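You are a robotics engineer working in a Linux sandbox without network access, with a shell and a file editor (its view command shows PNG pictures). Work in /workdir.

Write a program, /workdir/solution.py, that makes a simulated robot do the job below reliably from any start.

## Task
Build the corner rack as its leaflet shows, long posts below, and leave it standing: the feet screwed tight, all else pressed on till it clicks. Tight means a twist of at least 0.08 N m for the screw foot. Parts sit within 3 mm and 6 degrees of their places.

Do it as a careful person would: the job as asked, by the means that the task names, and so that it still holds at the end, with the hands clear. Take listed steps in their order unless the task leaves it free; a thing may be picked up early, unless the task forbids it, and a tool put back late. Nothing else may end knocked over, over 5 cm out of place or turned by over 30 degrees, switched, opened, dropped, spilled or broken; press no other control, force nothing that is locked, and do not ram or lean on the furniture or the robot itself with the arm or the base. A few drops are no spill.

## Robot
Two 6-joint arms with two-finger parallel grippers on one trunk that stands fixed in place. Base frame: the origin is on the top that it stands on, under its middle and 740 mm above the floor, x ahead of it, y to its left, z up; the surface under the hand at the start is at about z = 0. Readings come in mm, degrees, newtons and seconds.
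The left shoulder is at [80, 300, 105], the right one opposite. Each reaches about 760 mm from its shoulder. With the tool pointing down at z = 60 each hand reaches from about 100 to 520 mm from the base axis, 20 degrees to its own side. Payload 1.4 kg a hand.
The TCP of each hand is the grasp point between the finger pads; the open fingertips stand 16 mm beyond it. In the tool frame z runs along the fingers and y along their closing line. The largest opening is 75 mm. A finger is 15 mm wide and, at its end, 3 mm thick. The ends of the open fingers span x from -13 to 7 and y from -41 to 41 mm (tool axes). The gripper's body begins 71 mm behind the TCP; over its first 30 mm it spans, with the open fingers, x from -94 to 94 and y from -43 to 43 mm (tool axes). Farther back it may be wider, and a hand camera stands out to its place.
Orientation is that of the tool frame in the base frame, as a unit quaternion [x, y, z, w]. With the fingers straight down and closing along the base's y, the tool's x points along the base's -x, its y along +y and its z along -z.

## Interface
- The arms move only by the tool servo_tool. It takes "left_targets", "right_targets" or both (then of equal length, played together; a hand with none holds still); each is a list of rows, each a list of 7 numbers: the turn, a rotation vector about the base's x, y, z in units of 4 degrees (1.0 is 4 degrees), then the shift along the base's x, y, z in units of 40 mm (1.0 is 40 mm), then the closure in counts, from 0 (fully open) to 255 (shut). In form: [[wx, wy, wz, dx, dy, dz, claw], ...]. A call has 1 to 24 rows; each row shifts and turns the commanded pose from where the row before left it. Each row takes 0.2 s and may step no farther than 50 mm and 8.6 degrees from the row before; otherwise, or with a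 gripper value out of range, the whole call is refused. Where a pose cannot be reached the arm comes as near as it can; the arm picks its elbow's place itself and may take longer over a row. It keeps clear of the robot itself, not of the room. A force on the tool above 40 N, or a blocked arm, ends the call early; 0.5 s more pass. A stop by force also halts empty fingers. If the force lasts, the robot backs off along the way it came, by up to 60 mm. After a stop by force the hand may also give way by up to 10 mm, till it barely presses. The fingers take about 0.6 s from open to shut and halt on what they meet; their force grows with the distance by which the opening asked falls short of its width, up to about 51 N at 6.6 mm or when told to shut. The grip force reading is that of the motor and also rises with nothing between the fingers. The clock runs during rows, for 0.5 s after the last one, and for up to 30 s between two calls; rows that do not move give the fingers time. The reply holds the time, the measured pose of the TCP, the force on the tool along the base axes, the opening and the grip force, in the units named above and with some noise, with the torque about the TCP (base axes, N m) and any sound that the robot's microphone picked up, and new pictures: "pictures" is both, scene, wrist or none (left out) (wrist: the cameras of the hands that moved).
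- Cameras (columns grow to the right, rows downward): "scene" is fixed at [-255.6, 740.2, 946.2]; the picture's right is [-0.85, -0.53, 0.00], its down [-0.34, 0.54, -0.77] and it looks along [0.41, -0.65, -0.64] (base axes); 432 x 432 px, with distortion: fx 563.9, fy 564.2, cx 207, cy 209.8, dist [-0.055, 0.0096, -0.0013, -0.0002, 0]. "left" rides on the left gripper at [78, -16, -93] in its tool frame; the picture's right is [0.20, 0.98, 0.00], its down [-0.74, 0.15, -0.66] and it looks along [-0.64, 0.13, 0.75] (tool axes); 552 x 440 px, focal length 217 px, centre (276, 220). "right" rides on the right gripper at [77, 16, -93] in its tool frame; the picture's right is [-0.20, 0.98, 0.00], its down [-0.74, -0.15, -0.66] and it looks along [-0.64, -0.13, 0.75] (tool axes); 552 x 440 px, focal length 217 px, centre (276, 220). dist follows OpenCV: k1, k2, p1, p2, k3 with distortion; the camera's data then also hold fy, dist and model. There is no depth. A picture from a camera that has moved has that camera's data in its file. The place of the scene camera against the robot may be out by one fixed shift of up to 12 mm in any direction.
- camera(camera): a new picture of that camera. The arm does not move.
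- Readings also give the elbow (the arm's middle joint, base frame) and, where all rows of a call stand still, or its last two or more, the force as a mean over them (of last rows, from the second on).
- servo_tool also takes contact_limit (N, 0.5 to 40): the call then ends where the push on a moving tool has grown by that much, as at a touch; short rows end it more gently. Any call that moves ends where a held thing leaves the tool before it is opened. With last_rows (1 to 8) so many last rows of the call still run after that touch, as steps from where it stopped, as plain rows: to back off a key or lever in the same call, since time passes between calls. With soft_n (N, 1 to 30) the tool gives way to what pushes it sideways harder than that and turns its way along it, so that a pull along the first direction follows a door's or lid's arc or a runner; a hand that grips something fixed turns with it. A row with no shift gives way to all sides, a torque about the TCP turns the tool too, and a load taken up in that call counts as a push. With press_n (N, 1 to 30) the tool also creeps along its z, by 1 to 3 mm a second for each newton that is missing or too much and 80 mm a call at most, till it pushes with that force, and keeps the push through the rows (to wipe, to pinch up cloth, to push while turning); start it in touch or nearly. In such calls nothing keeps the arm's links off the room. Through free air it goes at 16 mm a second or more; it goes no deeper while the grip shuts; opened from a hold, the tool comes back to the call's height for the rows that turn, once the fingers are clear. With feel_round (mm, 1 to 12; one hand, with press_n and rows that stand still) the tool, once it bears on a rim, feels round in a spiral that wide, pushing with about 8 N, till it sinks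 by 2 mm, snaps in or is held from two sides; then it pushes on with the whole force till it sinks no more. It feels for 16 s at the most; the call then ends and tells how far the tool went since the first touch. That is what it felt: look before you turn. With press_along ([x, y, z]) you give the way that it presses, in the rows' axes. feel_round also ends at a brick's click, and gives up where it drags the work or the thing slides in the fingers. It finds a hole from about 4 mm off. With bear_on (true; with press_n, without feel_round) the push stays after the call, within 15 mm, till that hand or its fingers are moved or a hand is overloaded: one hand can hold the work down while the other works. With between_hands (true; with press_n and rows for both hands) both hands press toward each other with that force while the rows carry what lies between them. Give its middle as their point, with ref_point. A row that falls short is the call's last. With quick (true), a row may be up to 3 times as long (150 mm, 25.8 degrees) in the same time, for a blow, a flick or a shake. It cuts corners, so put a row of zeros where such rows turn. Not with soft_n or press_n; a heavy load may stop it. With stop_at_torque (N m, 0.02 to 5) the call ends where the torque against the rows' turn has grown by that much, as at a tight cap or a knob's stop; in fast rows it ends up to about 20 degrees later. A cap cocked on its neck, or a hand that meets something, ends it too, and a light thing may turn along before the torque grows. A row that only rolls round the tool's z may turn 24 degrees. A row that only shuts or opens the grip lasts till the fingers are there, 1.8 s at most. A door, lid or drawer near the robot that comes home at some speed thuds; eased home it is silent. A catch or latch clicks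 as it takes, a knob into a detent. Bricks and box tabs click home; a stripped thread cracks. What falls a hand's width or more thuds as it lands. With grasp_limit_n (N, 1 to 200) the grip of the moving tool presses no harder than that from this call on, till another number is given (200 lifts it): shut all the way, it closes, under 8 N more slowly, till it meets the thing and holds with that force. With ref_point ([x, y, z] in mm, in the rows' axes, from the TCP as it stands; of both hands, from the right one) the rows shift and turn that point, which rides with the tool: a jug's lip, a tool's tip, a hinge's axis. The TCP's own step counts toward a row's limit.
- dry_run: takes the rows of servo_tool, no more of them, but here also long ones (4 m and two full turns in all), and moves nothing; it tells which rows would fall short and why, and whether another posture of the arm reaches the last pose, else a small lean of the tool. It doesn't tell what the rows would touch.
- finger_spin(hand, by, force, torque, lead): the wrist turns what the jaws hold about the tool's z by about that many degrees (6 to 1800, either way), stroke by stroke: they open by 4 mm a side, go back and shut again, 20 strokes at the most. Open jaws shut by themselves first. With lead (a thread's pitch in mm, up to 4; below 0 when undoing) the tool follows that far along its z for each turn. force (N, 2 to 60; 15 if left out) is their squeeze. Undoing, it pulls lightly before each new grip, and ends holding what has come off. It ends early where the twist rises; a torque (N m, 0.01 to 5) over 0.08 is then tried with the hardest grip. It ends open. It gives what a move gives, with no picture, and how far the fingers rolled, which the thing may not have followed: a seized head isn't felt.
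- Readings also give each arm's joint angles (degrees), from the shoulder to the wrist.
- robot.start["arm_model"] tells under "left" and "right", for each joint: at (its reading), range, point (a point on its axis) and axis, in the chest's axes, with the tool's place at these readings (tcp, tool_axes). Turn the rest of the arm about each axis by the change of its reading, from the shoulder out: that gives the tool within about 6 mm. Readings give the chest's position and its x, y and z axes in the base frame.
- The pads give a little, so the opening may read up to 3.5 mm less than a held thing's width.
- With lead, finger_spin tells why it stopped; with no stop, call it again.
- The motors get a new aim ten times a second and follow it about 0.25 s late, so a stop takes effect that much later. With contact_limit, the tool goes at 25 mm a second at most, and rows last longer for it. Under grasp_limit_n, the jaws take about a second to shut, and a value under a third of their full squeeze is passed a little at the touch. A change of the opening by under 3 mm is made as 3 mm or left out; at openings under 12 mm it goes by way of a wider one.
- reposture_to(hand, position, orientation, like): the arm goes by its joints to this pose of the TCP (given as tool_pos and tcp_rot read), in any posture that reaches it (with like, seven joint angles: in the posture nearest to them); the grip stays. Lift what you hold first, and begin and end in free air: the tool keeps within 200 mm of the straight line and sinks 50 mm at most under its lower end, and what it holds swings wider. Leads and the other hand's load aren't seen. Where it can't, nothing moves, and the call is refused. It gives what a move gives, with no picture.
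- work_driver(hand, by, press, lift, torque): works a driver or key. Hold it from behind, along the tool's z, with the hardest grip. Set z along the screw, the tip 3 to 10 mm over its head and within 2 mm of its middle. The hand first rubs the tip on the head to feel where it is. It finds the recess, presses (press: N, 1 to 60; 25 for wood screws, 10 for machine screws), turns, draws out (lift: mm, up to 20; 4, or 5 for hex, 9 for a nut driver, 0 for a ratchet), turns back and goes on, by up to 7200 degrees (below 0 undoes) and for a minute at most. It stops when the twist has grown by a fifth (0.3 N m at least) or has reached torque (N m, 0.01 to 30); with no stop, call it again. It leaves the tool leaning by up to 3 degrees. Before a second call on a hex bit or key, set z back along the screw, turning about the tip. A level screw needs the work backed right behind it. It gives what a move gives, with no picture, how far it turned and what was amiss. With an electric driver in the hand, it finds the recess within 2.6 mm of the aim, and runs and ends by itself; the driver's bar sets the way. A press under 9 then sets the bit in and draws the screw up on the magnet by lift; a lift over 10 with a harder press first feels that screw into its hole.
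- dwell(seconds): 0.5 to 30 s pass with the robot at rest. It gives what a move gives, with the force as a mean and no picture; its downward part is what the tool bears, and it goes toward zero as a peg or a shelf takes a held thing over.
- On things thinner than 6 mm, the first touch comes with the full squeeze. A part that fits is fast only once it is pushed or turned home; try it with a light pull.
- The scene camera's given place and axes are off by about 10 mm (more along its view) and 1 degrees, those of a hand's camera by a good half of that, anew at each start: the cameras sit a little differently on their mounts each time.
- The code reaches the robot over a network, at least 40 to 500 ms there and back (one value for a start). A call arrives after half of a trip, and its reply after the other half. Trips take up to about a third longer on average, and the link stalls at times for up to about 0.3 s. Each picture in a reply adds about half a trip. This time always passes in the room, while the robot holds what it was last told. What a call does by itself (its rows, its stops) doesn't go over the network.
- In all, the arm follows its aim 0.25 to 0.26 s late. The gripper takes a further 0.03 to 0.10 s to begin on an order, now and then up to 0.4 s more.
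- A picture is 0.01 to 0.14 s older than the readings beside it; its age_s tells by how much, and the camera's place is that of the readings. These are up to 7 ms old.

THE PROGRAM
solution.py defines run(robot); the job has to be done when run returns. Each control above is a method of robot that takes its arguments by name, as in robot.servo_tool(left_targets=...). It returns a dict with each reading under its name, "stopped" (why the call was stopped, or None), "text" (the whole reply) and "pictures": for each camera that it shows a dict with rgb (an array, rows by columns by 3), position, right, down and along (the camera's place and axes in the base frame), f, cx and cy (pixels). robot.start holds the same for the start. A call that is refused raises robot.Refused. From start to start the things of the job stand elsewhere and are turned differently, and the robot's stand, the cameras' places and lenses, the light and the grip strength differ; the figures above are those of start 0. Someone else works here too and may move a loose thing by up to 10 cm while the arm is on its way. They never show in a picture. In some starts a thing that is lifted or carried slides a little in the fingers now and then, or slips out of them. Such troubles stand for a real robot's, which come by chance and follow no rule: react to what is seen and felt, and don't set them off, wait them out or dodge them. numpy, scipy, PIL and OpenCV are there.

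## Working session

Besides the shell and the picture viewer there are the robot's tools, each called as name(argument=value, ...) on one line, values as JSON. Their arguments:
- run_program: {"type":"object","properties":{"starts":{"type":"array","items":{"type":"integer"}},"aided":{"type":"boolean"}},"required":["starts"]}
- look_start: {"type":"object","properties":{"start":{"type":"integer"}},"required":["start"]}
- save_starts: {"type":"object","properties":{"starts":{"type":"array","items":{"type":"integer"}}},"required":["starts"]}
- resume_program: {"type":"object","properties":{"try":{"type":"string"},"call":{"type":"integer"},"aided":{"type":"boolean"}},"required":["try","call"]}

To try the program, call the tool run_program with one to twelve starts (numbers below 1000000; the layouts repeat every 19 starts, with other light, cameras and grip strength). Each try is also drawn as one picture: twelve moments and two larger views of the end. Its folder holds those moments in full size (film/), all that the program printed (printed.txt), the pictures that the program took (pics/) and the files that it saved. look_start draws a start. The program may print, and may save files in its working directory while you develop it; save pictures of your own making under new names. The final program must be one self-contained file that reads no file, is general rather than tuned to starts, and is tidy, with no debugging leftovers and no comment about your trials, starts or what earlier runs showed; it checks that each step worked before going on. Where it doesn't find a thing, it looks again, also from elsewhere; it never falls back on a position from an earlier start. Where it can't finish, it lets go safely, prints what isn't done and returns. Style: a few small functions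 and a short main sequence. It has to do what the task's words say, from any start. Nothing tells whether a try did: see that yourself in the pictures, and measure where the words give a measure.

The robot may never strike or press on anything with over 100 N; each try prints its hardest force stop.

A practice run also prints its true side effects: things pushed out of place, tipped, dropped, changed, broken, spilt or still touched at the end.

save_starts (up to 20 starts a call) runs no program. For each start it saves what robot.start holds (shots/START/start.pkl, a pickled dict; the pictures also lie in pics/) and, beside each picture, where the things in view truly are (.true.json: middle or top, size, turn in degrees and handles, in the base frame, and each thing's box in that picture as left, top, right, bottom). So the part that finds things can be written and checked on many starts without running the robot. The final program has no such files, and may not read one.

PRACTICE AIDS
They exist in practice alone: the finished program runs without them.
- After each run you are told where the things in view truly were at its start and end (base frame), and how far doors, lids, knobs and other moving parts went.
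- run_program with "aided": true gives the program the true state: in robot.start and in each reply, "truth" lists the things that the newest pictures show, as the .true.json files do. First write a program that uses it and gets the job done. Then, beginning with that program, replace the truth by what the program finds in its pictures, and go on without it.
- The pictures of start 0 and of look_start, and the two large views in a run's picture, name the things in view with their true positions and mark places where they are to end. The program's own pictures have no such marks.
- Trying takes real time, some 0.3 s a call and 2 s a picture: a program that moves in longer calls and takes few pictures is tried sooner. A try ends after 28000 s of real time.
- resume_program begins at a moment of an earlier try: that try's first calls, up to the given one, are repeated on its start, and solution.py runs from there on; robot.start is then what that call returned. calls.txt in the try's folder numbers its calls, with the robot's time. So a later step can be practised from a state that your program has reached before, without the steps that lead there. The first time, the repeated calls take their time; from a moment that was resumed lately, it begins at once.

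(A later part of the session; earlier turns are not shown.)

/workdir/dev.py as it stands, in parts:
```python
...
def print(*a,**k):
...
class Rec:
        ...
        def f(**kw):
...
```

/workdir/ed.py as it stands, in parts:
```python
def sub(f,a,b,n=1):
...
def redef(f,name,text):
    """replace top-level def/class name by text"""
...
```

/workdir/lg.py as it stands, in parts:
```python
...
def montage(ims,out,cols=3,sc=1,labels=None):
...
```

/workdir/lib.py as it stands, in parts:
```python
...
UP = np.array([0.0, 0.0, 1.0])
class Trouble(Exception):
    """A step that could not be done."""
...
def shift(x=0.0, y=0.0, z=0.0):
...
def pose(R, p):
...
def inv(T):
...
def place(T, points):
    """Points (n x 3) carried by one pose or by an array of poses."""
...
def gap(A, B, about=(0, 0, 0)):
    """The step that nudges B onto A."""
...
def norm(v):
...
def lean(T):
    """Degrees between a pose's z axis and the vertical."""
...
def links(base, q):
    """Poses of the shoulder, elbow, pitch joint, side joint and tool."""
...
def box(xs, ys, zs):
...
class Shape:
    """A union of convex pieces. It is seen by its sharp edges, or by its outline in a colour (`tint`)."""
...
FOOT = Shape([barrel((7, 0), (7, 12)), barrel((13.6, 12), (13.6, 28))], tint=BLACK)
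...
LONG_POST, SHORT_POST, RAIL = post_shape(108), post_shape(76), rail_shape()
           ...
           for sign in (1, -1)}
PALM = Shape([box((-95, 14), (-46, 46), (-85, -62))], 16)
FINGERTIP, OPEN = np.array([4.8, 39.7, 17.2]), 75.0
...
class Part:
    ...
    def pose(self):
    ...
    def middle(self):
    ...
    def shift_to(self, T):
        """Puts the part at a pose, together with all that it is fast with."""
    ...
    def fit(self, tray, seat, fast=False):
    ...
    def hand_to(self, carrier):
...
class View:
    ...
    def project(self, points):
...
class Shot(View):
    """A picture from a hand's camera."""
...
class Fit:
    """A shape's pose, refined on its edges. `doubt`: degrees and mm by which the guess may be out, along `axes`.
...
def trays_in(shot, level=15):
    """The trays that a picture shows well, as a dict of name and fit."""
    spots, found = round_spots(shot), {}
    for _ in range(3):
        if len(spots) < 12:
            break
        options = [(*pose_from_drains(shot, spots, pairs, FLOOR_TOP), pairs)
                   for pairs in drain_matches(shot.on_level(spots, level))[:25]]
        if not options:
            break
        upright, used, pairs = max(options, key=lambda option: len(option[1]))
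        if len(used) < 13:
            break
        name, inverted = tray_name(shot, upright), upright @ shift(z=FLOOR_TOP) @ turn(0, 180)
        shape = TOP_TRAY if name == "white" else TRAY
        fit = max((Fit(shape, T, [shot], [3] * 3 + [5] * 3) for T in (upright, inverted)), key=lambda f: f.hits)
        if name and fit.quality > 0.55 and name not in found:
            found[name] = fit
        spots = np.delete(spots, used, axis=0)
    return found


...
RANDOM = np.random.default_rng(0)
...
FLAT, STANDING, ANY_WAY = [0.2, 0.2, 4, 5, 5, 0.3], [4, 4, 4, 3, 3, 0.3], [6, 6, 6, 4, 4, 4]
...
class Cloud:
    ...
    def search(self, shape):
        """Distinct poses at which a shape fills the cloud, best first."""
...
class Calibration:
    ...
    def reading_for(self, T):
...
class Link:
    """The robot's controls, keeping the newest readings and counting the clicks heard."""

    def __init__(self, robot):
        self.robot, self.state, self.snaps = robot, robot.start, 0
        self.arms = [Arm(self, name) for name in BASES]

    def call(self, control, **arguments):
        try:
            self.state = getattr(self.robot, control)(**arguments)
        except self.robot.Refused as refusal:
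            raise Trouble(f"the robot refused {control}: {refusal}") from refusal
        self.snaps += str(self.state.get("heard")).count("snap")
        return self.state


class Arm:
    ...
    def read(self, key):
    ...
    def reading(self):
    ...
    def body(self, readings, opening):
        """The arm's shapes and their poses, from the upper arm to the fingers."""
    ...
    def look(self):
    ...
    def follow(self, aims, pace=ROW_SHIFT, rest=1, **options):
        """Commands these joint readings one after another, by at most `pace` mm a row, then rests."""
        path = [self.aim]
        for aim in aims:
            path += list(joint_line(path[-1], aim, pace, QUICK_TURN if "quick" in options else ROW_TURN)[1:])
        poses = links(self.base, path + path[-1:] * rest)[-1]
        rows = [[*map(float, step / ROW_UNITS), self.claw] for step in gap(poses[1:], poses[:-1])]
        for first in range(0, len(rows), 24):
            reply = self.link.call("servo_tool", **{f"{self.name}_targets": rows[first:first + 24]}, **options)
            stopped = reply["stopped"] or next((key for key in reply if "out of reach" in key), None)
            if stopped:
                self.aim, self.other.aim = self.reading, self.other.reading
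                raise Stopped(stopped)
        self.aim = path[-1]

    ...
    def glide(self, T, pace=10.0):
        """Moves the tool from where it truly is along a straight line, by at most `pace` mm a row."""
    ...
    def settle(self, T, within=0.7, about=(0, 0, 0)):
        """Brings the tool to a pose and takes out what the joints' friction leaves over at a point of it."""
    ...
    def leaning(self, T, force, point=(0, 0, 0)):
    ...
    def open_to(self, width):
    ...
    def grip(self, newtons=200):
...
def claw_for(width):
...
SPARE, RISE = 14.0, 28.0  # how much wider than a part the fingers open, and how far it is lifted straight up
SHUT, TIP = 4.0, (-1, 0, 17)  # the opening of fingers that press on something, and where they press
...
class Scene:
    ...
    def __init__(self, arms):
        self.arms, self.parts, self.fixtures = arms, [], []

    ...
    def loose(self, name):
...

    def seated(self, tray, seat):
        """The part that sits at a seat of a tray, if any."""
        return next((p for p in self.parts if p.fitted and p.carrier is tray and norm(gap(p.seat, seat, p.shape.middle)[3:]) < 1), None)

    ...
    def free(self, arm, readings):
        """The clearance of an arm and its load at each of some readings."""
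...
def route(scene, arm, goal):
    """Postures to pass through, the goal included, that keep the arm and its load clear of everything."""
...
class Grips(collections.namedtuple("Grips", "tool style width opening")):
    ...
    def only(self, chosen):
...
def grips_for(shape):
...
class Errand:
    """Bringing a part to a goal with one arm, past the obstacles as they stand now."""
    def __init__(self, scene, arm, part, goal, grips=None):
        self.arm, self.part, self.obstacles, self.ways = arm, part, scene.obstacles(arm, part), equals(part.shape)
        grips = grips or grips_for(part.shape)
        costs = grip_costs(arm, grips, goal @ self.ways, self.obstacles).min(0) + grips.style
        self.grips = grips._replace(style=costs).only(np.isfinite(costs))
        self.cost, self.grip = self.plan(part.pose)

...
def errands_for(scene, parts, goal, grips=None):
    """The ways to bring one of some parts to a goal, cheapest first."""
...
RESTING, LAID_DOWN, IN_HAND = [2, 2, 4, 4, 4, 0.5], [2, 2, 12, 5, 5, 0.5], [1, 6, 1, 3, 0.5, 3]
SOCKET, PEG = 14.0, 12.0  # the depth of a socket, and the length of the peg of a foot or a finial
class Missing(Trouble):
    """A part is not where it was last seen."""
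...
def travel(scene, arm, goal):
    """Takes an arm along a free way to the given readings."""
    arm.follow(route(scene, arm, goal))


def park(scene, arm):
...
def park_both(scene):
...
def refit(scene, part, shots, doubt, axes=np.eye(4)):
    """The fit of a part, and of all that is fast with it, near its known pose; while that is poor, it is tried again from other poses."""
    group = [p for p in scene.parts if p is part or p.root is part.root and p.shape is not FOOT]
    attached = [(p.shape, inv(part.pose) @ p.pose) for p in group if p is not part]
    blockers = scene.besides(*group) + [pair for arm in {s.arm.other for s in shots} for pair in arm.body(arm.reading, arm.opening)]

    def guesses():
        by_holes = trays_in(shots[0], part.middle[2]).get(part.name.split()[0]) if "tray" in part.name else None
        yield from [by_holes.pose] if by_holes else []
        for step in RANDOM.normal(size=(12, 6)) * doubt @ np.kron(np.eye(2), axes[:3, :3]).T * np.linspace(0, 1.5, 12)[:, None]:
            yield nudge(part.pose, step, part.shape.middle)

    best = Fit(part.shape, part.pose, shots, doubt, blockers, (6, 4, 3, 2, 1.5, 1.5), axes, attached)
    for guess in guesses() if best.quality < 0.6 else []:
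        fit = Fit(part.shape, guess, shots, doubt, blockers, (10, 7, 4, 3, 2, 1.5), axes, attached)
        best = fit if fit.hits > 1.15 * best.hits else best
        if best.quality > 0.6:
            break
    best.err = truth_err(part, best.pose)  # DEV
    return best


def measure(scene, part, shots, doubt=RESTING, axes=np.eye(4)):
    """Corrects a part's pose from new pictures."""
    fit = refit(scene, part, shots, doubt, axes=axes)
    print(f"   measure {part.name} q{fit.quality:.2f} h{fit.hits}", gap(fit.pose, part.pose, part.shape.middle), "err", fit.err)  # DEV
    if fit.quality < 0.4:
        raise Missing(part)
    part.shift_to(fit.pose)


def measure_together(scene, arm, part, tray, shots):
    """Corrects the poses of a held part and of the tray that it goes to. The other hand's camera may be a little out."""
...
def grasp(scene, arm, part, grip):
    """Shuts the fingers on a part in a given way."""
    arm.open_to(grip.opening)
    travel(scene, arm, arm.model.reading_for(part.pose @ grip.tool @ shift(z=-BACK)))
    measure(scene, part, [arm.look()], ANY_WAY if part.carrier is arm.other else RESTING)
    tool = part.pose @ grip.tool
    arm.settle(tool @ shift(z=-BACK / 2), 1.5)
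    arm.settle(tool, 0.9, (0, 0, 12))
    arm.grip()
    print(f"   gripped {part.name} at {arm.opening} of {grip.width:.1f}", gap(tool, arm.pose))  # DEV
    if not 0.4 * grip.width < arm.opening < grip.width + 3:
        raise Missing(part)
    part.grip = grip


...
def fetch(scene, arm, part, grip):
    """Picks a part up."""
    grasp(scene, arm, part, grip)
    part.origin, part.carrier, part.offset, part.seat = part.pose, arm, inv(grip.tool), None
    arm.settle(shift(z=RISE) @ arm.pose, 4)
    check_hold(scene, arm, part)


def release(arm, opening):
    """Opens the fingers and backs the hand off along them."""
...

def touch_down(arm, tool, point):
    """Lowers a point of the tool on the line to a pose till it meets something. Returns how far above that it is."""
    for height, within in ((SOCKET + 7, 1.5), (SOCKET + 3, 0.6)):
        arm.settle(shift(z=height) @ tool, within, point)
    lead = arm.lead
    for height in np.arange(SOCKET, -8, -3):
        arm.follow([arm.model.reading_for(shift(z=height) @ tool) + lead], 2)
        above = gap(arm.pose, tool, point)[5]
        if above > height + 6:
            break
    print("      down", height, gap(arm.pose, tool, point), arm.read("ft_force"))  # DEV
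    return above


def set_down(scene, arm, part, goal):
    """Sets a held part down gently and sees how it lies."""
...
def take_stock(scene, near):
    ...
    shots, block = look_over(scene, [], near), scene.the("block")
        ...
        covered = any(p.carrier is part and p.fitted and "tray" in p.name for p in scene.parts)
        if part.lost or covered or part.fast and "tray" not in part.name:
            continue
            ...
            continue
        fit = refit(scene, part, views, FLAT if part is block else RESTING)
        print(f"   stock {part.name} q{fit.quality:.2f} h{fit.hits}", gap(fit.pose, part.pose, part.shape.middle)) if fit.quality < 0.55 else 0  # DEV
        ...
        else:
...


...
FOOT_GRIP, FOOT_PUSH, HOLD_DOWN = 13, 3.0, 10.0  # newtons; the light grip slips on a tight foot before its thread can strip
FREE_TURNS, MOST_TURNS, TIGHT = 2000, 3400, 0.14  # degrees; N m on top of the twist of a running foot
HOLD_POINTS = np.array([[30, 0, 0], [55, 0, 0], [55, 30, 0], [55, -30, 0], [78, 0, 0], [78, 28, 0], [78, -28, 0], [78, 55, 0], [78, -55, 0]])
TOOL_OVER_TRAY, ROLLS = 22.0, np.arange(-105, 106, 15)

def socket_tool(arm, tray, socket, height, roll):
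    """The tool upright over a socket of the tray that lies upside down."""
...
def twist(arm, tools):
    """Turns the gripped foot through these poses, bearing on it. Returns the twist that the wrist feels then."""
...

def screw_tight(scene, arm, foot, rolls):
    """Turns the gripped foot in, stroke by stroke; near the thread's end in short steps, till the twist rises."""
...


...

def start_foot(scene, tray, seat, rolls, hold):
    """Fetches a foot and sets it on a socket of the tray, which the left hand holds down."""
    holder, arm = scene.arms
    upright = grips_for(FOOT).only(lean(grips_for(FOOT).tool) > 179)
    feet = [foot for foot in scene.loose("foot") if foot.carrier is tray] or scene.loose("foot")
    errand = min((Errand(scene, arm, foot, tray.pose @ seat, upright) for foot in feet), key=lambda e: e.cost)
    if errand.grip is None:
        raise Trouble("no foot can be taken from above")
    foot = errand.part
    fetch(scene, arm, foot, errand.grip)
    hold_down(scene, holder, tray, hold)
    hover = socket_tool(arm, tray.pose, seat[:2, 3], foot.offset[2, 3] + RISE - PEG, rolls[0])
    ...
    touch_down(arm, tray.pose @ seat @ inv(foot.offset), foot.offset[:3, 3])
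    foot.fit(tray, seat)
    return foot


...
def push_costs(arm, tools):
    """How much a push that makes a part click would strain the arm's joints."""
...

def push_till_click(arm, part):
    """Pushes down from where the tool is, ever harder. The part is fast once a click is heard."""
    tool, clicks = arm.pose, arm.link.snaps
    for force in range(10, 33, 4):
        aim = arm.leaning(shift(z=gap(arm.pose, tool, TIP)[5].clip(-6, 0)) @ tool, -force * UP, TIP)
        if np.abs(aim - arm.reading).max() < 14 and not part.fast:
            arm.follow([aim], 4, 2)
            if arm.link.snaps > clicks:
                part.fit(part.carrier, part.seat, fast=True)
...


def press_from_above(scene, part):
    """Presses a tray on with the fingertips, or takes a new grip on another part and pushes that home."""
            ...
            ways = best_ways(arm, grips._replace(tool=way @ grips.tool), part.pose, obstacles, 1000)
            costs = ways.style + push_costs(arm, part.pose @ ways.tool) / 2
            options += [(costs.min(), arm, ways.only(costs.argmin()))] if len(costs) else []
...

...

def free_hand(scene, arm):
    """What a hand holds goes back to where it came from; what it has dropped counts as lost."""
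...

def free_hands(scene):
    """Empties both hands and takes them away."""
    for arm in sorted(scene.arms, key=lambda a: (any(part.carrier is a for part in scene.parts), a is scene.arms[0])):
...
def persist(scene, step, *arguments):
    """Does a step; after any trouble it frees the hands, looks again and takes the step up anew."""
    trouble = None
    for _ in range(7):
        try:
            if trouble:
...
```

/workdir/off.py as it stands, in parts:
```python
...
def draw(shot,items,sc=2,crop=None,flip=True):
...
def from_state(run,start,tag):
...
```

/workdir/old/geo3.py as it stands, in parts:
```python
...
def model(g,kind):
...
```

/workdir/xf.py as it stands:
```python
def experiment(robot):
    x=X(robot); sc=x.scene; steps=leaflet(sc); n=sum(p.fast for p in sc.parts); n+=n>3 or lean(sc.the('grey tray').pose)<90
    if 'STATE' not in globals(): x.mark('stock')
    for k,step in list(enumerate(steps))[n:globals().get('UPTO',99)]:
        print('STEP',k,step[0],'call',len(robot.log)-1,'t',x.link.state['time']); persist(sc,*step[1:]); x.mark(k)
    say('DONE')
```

```bash
cd /workdir; cat >> off.py <<'E'
def replay(run,start,tag,ks):
    """scene as at a mark, and shots of given calls"""
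    sc,arms,L=from_state(run,start,tag); link=arms[0].link; out=[]
    for k in ks:
        link.state=next(L[j] for j in range(k,0,-1) if 'left_tool_pos' in L[j]); n=L[k]['kw']['camera']
        s=Shot([a for a in arms if a.name==n][0],L[k]['pictures'][n]['rgb']); s.truth=L[k].get('truth'); s.k=k; s.state=link.state; out.append(s)
    return sc,out,L
def overlay(s,shape,T,col=(0,255,0)):
    p,n=(sharp_edges if shape.tint is None else outline)(s,shape,T,[]); return s.project(place(T,p)),col
E
python3 - <<'E'
from off import *
sc,S,L=replay(31,0,7,[841,850,854,856]); ims=[]
for s in S:
    t=min([t for t in s.truth if 'short' in t['name']],key=lambda t:norm(np.array(t['centre'])-S[min(S.index(s),2)].tool[:3,3])); print(t)
    T=shift(*t['centre'])@shift(z=-38); f=Fit(SHORT_POST,T,[s],ANY_WAY); print(gap(f.pose,T,SHORT_POST.middle),f.quality)
    ims.append(draw(s,[overlay(s,SHORT_POST,T),overlay(s,SHORT_POST,f.pose,(255,0,0))],4,(s.project(np.array([t['centre']]))[0],55)))
montage(ims,'/tmp/m.png',4,0.8)
E
```

```text
{'name': 'short post', 'centre': [382.0, -304.0, 43.0], 'size': [14.0, 14.0, 76.0], 'yaw': -90.0, 'tilt': 0, 'foot_top_z': [5.0, 81.0]}
[ 0.9  0.1 -0.2  1.4  0.8 -1.3] 0.7079646017699115
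{'name': 'short post', 'centre': [382.0, -304.0, 68.0], 'size': [14.0, 14.0, 76.0], 'yaw': -90.0, 'tilt': 0, 'foot_top_z': [30.0, 106.0]}
[ 1.4  2.9  0.4  0.8 -0.5 -1.4] 0.7623762376237624
{'name': 'short post', 'centre': [340.0, -171.0, 212.0], 'size': [14.0, 14.0, 76.0], 'yaw': -54.0, 'tilt': 3, 'foot_top_z': [173.0, 250.0]}
[-1.7  4.3  0.2  2.5  0.9 -1.2] 0.6767676767676768
{'name': 'short post', 'centre': [340.0, -171.0, 212.0], 'size': [14.0, 14.0, 76.0], 'yaw': -54.0, 'tilt': 3, 'foot_top_z': [173.0, 250.0]}
[-0.2  2.8 -0.4 -1.1 -0.8  0.2] 0.5978260869565217
```

View /tmp/m.png

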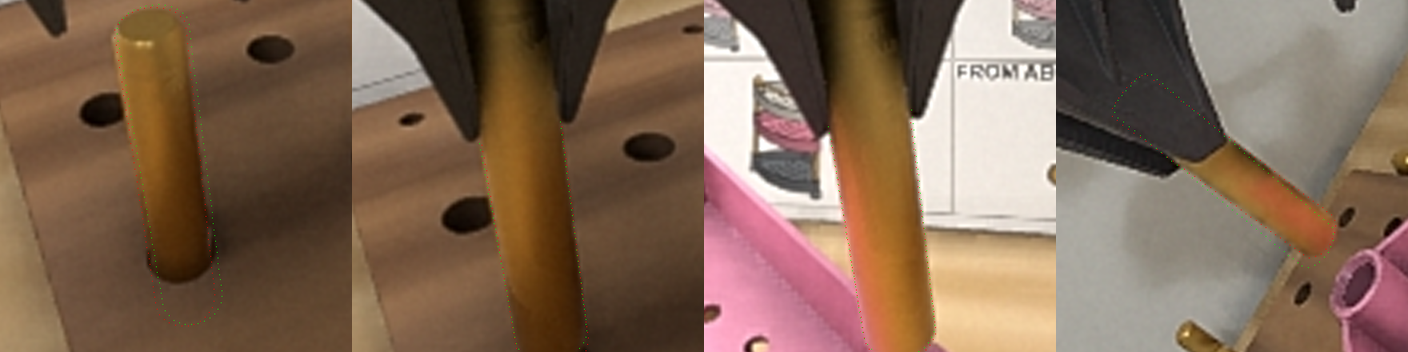

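```bash
cd /workdir
cat ed.py; python3 - <<'E'
from ed import *
sub('f','''        poses = links(self.base, path + path[-1:] * rest)[-1]
''','''        poses = links(self.base, path + path[-1:] * rest)[-1]
        poses[:, :3, 3] = poses[:, :3, 3].round(1)  # the robot rounds its commands like this
''')
redef('f','settle','''    def settle(self, T, within=0.8, about=(0, 0, 0)):
        """Brings the tool to a pose and takes out what the joints' friction leaves over at a point of it. Returns the miss."""
        for tries_left in range(6, -1, -1):
            miss = norm((gap(T, self.pose, about) * [1, 1, 1, 1, 1, 0.5]).reshape(2, 3)).max()
            if miss < within or not tries_left:
                return miss
            self.glide(T, np.clip(miss / 3, 3, 10))
''')
sub('h_sk','''    arm.follow(route(scene, arm, goal))
''','''    arm.follow(route(scene, arm, goal))
    arm.aim = arm.aim - arm.lead / 4  # a stop leaves the robot's command some way off the aim; this wears that off
''')
sub('b','''PALM = Shape(''','''SHADE = Shape([box((-20, 14), (-16, 16), (-40, 6))], 16)  # between the fingers a part is too dark to show its outline
PALM = Shape(''')
sub('h_sk','''for pair in arm.body(arm.reading, arm.opening)]

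    def guesses():
        by_holes = trays_in(shots[0], part.middle[2]).get(part.name.split()[0]) if "tray" in part.name else None
        yield from [by_holes.pose] if by_holes else []
''','''for pair in arm.body(arm.reading, arm.opening)]
    blockers += [(SHADE, arm.pose) for arm in scene.arms if part.carrier is arm]

    def guesses():
        by_holes = trays_in(shots[0], part.middle[2]).get(part.name.split()[0]) if "tray" in part.name else None
        yield from [by_holes.pose] if by_holes and lean(inv(part.pose) @ by_holes.pose) < 30 else []
''')
sub('h_sk','''    arm.settle(tool, 0.9, (0, 0, 12))
    arm.grip()
''','''    if arm.settle(tool, 0.9, (0, 0, 12)) > 4:
        raise Missing(part, "is not met where it was seen")
    arm.grip()
''')
redef('h_sk','touch_down','''def touch_down(arm, tool, point):
    """Lowers a point of the tool on the line to a pose till it meets something. Returns how far above that it is."""
    for height, within in ((SOCKET + 9, 1.5), (SOCKET + 4, 0.8)):
        arm.settle(shift(z=height) @ tool, within, point)
    lead = arm.lead
    for height in np.arange(SOCKET, -8, -3):
        arm.follow([arm.model.reading_for(shift(z=height) @ tool) + lead], 2)
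        above = gap(arm.pose, tool, point)[5]
        if above > height + 6:
            break
    print("      down", height, gap(arm.pose, tool, point), arm.read("ft_force"))  # DEV
    return above
''')
redef('i','screw_tight','''def regrip(scene, arm, tray, socket, rolls, height, look):
    """Opens the fingers, turns them back through the rolls and shuts them lightly."""
    arm.claw = claw_for(42)
    arm.follow([arm.aim, arm.aim, *arm.model.reading_for(socket_tool(arm, tray.pose, socket, height, rolls))], 6, quick=True)
    if look:
        measure(scene, tray, [arm.look()], FLAT)
    arm.claw = 255
    arm.follow([arm.model.reading_for(socket_tool(arm, tray.pose, socket, height, rolls[-1]))], rest=5, grasp_limit_n=FOOT_GRIP)


def screw_tight(scene, arm, foot, rolls):
    """Turns the gripped foot in, stroke by stroke; near the thread's end in short steps, till the twist rises twice running."""
    tray, socket, running, was_tight = foot.carrier, foot.seat[:2, 3], [0.05], False
    height, droop = arm.pose[2, 3] - tray.pose[2, 3], 0.0
    for stroke in itertools.count(1):
        tools = socket_tool(arm, tray.pose, socket, height, rolls)
        k, tight = np.clip((FREE_TURNS - foot.turned) // 15, 0, len(rolls) - 1), False
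        if k:
            running.append(twist(arm, tools[1:k + 1]))
        while k + 1 < len(rolls) and not tight:
            k += 1
            tight = twist(arm, tools[k:k + 1]) > np.median(running) + TIGHT
        foot.turned += 15 * k
        print("      ", foot.turned, k, arm.read("ft_torque")[2], round(droop, 1), arm.pose[:3, 3] - tools[0, :3, 3]) if arm.read("ft_torque")[2] > 0.14 else 0  # DEV
        foot.offset = foot.seat @ shift(z=PEG * max(1 - foot.turned / FREE_TURNS, 0))
        if tight and was_tight and k < 5:
            return
        if foot.turned > MOST_TURNS:
            foot.seat, foot.turned = None, 0
            raise Trouble("a foot does not come tight")
        height, was_tight = TOOL_OVER_TRAY + droop, tight
        regrip(scene, arm, tray, socket, rolls[k::-1], height, tight or stroke % 3 == 0)
        droop = np.clip(droop + 0.4 * (TOOL_OVER_TRAY + tray.pose[2, 3] - arm.pose[2, 3]), -4, 8)
''')
sub('i','TOOL_OVER_TRAY, ROLLS = 22.0','TOOL_OVER_TRAY, ROLLS = 23.0')
sub('i','''    foot.fit(tray, seat)
    return foot''','''    foot.fit(tray, seat)
    foot.offset = seat @ shift(z=PEG)
    return foot''')
E
grep -n "FREE_TURNS\b" src/*.py | head -3
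```

```text
def sub(f,a,b,n=1):
    f=f if '.' in f else [__import__('glob').glob('src/%s*.py'%f)][0][0]
    s=open(f).read(); assert a in s,(f,a); open(f,'w').write(s.replace(a,b,n))
def redef(f,name,text):
    """replace top-level def/class name by text"""
    import re,glob
    f=glob.glob('src/%s*.py'%f)[0]; s=open(f).read()
    m=re.search(r'^(@.*\n)*(def|class) %s\b'%name,s,re.M); assert m,name
    e=re.search(r'\n\n\n(?=\S)',s[m.end():]); end=m.end()+e.start()+1 if e else len(s)
    new=s[:m.start()]+text.strip('\n')+'\n'+s[end:] if text.strip() else s[:m.start()].rstrip('\n')+'\n'+s[end:]
    open(f,'w').write(new)
src/i_feet.py:6:FREE_TURNS, MOST_TURNS, TIGHT = 2000, 3400, 0.14  # degrees; N m on top of the twist of a running foot
src/i_feet.py:61:        brisk = np.clip((FREE_TURNS - foot.turned) // 15, 0, len(rolls) - 1)Traceback (most recent call last):
  File "<stdin>", line 6, in <module>
  File "/workdir/ed.py", line 8, in redef
    m=re.search(r'^(@.*\n)*(def|class) %s\b'%name,s,re.M); assert m,name
                                                                  ^
AssertionError: settle
```

```bash
cd /workdir; cat >> ed.py <<'E'
def remeth(f,name,text):
    import re,glob
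    f=glob.glob('src/%s*.py'%f)[0]; s=open(f).read()
    m=re.search(r'^(    @.*\n)*    def %s\b'%name,s,re.M); assert m,name
    e=re.search(r'\n\n(?=    [@d]|\n)',s[m.end():]); end=m.end()+e.start()+1 if e else len(s)
    open(f,'w').write(s[:m.start()]+text.strip('\n')+'\n'+s[end:])
E
python3 - <<'E'
from ed import *
remeth('f','settle','''    def settle(self, T, within=0.8, about=(0, 0, 0)):
        """Brings the tool to a pose and takes out what the joints' friction leaves over at a point of it. Returns the miss."""
        for tries_left in range(6, -1, -1):
            miss = norm((gap(T, self.pose, about) * [1, 1, 1, 1, 1, 0.5]).reshape(2, 3)).max()
            if miss < within or not tries_left:
                return miss
            self.glide(T, np.clip(miss / 3, 3, 10))
''')
sub('h_sk','''    arm.follow(route(scene, arm, goal))
''','''    arm.follow(route(scene, arm, goal))
    arm.aim = arm.aim - arm.lead / 4  # a stop leaves the robot's command some way off the aim; this wears that off
''')
sub('b','''PALM = Shape(''','''SHADE = Shape([box((-20, 14), (-16, 16), (-40, 6))], 16)  # between the fingers a part is too dark to show its outline
PALM = Shape(''')
sub('h_sk','''for pair in arm.body(arm.reading, arm.opening)]

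    def guesses():
        by_holes = trays_in(shots[0], part.middle[2]).get(part.name.split()[0]) if "tray" in part.name else None
        yield from [by_holes.pose] if by_holes else []
''','''for pair in arm.body(arm.reading, arm.opening)]
    blockers += [(SHADE, arm.pose) for arm in scene.arms if part.carrier is arm]

    def guesses():
        by_holes = trays_in(shots[0], part.middle[2]).get(part.name.split()[0]) if "tray" in part.name else None
        yield from [by_holes.pose] if by_holes and lean(inv(part.pose) @ by_holes.pose) < 30 else []
''')
sub('h_sk','''    arm.settle(tool, 0.9, (0, 0, 12))
    arm.grip()
''','''    if arm.settle(tool, 0.9, (0, 0, 12)) > 4:
        raise Missing(part, "is not met where it was seen")
    arm.grip()
''')
sub('h_sk','((SOCKET + 7, 1.5), (SOCKET + 3, 0.6))','((SOCKET + 9, 1.5), (SOCKET + 4, 0.8))')
redef('i','screw_tight','''def regrip(scene, arm, tray, socket, rolls, height, look):
    """Opens the fingers, turns them back through the rolls and shuts them lightly."""
    arm.claw = claw_for(42)
    arm.follow([arm.aim, arm.aim, *arm.model.reading_for(socket_tool(arm, tray.pose, socket, height, rolls))], 6, quick=True)
    if look:
        measure(scene, tray, [arm.look()], FLAT)
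    arm.claw = 255
    arm.follow([arm.model.reading_for(socket_tool(arm, tray.pose, socket, height, rolls[-1]))], rest=5, grasp_limit_n=FOOT_GRIP)


def screw_tight(scene, arm, foot, rolls):
    """Turns the gripped foot in, stroke by stroke; near the thread's end in short steps, till the twist rises twice running."""
    tray, socket, running, was_tight = foot.carrier, foot.seat[:2, 3], [0.05], False
    height, droop = arm.pose[2, 3] - tray.pose[2, 3], 0.0
    for stroke in itertools.count(1):
        tools = socket_tool(arm, tray.pose, socket, height, rolls)
        k, tight = np.clip((FREE_TURNS - foot.turned) // 15, 0, len(rolls) - 1), False
        if k:
            running.append(twist(arm, tools[1:k + 1]))
        while k + 1 < len(rolls) and not tight:
            k += 1
            tight = twist(arm, tools[k:k + 1]) > np.median(running) + TIGHT
        foot.turned += 15 * k
        print("      stroke", foot.turned, k, arm.read("ft_torque")[2], round(droop, 1), arm.pose[:3, 3] - tools[0, :3, 3]) if arm.read("ft_torque")[2] > 0.14 else 0  # DEV
        foot.offset = foot.seat @ shift(z=PEG * max(1 - foot.turned / FREE_TURNS, 0))
        if tight and was_tight and k < 5:
            return
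        if foot.turned > MOST_TURNS:
            foot.seat, foot.turned = None, 0
            raise Trouble("a foot does not come tight")
        height, was_tight = TOOL_OVER_TRAY + droop, tight
        regrip(scene, arm, tray, socket, rolls[k::-1], height, tight or stroke % 3 == 0)
        droop = np.clip(droop + 0.4 * (TOOL_OVER_TRAY + tray.pose[2, 3] - arm.pose[2, 3]), -4, 8)
''')
sub('i','TOOL_OVER_TRAY, ROLLS = 22.0','TOOL_OVER_TRAY, ROLLS = 23.0')
sub('i','''    foot.fit(tray, seat)
    return foot''','''    foot.fit(tray, seat)
    foot.offset = seat @ shift(z=PEG)
    return foot''')
E
grep -n "round(1)" src/f_arm.py
```

```text
78:        poses[:, :3, 3] = poses[:, :3, 3].round(1)  # the robot rounds its commands like this
```

```bash
cd /workdir; python3 - <<'E'
from ed import *
sub('f','"""The robot\'s controls, keeping the newest readings and counting the clicks heard."""','"""The robot\'s controls, keeping the newest readings and whether a click was heard."""')
sub('f','self.robot, self.state, self.snaps = robot, robot.start, 0','self.robot, self.state, self.clicked = robot, robot.start, False')
sub('f','self.snaps += str(self.state.get("heard")).count("snap")','self.clicked |= "snap" in str(self.state.get("heard"))')
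sub('g','self.arms, self.parts, self.fixtures = arms, [], []','self.arms, self.link, self.parts, self.fixtures, self.setbacks = arms, arms[0].link, [], [], 0')
sub('g','''    def seated(self''','''    def held(self, arm):
        return next((part for part in self.parts if part.carrier is arm), None)

    def seated(self''')
sub('g','''.min(0) + grips.style
        self.grips''','''.min(0) + grips.style
        costs += RANDOM.uniform(0, 2 * scene.setbacks, len(costs))  # after a setback another grip gets its chance
        self.grips''')
sub('k','''    for _ in range(3):
        errands = errands_for(scene, scene.loose(name), goal)
''','''    for arm in filter(scene.held, scene.arms):
        return arm, scene.held(arm)
    for _ in range(3):
        errands = errands_for(scene, scene.loose(name), goal)
''')
redef('k','push_till_click','''def push_till_click(arm):
    """Pushes down from where the tool is, ever harder, till a click is heard."""
    tool = arm.pose
    for force in range(10, 33, 4):
        aim = arm.leaning(shift(z=gap(arm.pose, tool, TIP)[5].clip(-6, 0)) @ tool, -force * UP, TIP)
        if np.abs(aim - arm.reading).max() < 14 and not arm.link.clicked:
            arm.follow([aim], 4, 2)
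            print("      push", force, arm.link.clicked, gap(arm.pose, tool, TIP), arm.read("ft_force"), np.abs(arm.aim - arm.reading).max().round(1)) if arm.link.clicked or force == 30 else 0  # DEV
    arm.follow([arm.model.reading_for(tool)], 6)
''')
sub('k','''    push_till_click(arm, part)
    release(arm, grip.opening)''','''    push_till_click(arm)
    release(arm, grip.opening)''')
sub('k','''            push_till_click(arm, part)
        release(arm, part.grip.opening)
    if not part.fast:
        park_both(scene)
        press_from_above(scene, part)
    if not part.fast:
        raise Missing(part, "did not click")
''','''            push_till_click(arm)
        release(arm, part.grip.opening)
    if not scene.link.clicked:
        park_both(scene)
        press_from_above(scene, part)
    if not scene.link.clicked:
        raise Missing(part, "did not click")
    part.fit(tray, part.seat, fast=True)
''')
sub('k','costs = ways.style + push_costs(arm, part.pose @ ways.tool) / 2','costs = ways.style + push_costs(arm, part.pose @ ways.tool) / 2 + RANDOM.uniform(0, scene.setbacks, len(ways.style))')
sub('i','''    upright = grips_for(FOOT).only(lean(grips_for(FOOT).tool) > 179)
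    feet = [foot for foot in scene.loose("foot") if foot.carrier is tray] or scene.loose("foot")
    errand = min((Errand(scene, arm, foot, tray.pose @ seat, upright) for foot in feet), key=lambda e: e.cost)
    if errand.grip is None:
        raise Trouble("no foot can be taken from above")
    foot = errand.part
    fetch(scene, arm, foot, errand.grip)
''','''    foot = scene.held(arm) or take_foot(scene, arm, tray, seat)
''')
sub('i','''def start_foot(''','''def take_foot(scene, arm, tray, seat):
    upright = grips_for(FOOT).only(lean(grips_for(FOOT).tool) > 179)
    feet = [foot for foot in scene.loose("foot") if foot.carrier is tray] or scene.loose("foot")
    errand = min((Errand(scene, arm, foot, tray.pose @ seat, upright) for foot in feet), key=lambda e: e.cost)
    if errand.grip is None:
        raise Trouble("no foot can be taken from above")
    fetch(scene, arm, errand.part, errand.grip)
    return errand.part


def start_foot(''')
redef('l','free_hand','''def free_hand(scene, arm, for_good):
    """What a hand holds goes back to where it lay, but it keeps a part from the block; what it has dropped counts as lost."""
    part, touching = scene.held(arm), scene.free(arm, arm.reading[None])[0] < 5
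    if part and arm.opening > 0.4 * part.grip.width:
        if touching:
            arm.glide(shift(z=RISE) @ arm.pose)
        if for_good or part.shape not in (FOOT, LONG_POST, SHORT_POST) or 30 < lean(part.origin) < 150:
            set_down(scene, arm, part, part.origin)
    elif part:
        part.hand_to(None)
        part.pose, part.lost = shift(z=10 - part.middle[2]) @ part.pose, True
        arm.open_to(part.grip.opening)
    elif arm.claw == 255:
        release(arm, arm.opening + SPARE)
    elif touching:
        with contextlib.suppress(Stopped):
            release(arm, arm.opening)
''')
redef('l','free_hands','''def free_hands(scene, for_good=False):
    """Frees both hands and takes them away."""
    for arm in sorted(scene.arms, key=lambda a: (scene.held(a) is not None, a is scene.arms[0])):
        free_hand(scene, arm, for_good)
    park_both(scene)
''')
sub('l','''    trouble = None
    for _ in range(7):
''','''    trouble, scene.link.clicked = None, False
    for scene.setbacks in range(7):
''')
sub('l','''                free_hands(scene)
''','''                free_hands(scene)
''')
s=open('src/l_main.py').read(); i=s.rindex('free_hands(scene)'); open('src/l_main.py','w').write(s[:i]+'free_hands(scene, for_good=True)'+s[i+17:])
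sub('h_st','''        if part.lost or covered or''','''        if part.lost or covered or part.carrier in scene.arms or''')
sub('h_st','FLAT if part is block else RESTING)','FLAT if part is block else ANY_WAY if part.fitted and not part.fast else RESTING)')
sub('h_st','''            part.shift_to(fit.pose)
    seek''','''            part.shift_to(fit.pose)
            if part.fitted and part.shape is not FOOT and norm(gap(part.offset, part.seat, part.shape.middle)[3:]) > 9:
                part.seat = None
    seek''')
E
grep -n "snaps" src/*.py dev.py t.py; cat build.sh; ./build.sh dev.py stocks.py xf.py; python3 -m pyflakes lib.py 2>/dev/null | head; cat t.py
```

```text
#!/bin/sh
# usage: build.sh [extra dev files...]  -> solution.py ; always also writes lib.py (for offline tests)
cd /workdir && (cat src/*.py; echo "truth_err=lambda *a:None") > lib.py && cat src/*.py "$@" > solution.py
from off import *
import sys,lib
def fetch(sc,arm,part,grip): pass
def set_down(sc,arm,part,goal): part.carrier,part.offset=None,goal
def push_out(sc,part):
    old=lib.travel,lib.measure
    class Done(Exception): pass
    arm=sc.arms[1]; mv=[]
    def stop(w):
        fr=sys._getframe(1).f_locals; mv.append(fr['stroke']-7*unit(fr['stroke'])); raise Done
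    for a in sc.arms: a.open_to=stop
    try: _po(sc,part)
    except Done: part.pose=shift(*mv[0])@part.pose
_po=lib.push_out
lib.fetch=fetch; lib.set_down=set_down; lib.park=lambda *a:None; lib.push_out=push_out; lib.take_stock=lambda *a:None
for st in map(int,sys.argv[1:]):
    sc,L,R=stock(st); tray=sc.the('grey tray'); print('== START',st,'rail',sc.the('guard rail').middle); t0=time.time()
    try:
        for socket,foot in zip(SOCKETS,sc.named('foot')): foot.fit(tray,shift(*socket,12)@turn(0,180),True)
        tray.pose=handy_spots(tray,SOCKETS[0])[sc.room_for(tray,handy_spots(tray,SOCKETS[0]))>20][0]
        site=choose_site(sc); t1=time.time()
        clear_site(sc,site); plan_handover(sc,tray,site); tray.pose=site
        for name,tn,seat in STEPS:
            arm,part=take_for(sc,name,sc.the(tn).pose@seat); part.fit(sc.the(tn),seat)
        print('   OK %.0f %.0f s'%(t1-t0,time.time()-t1),flush=True)
    except Trouble as e: print('   FAIL',e,flush=True)
```

```bash
cd /workdir; python3 - <<'E'
from ed import *
sub('h_sk','''    """Picks a part up."""
''','''    """Picks a part up."""
    if scene.held(arm):
        set_down(scene, arm, scene.held(arm), scene.held(arm).origin)
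''')
E
./build.sh dev.py stocks.py xf.py; python3 t.py 0 2>&1 | tail -3
```

```text
   relocate guard rail right [ 451.  -481.     5.7] [173.9 -97.8   3.8] [8.9 8.9 8.5 8.3 8.3]
== guard rail right [173.9 -97.8   3.8] 4.0 tilt 61
   OK 30 21 s
```

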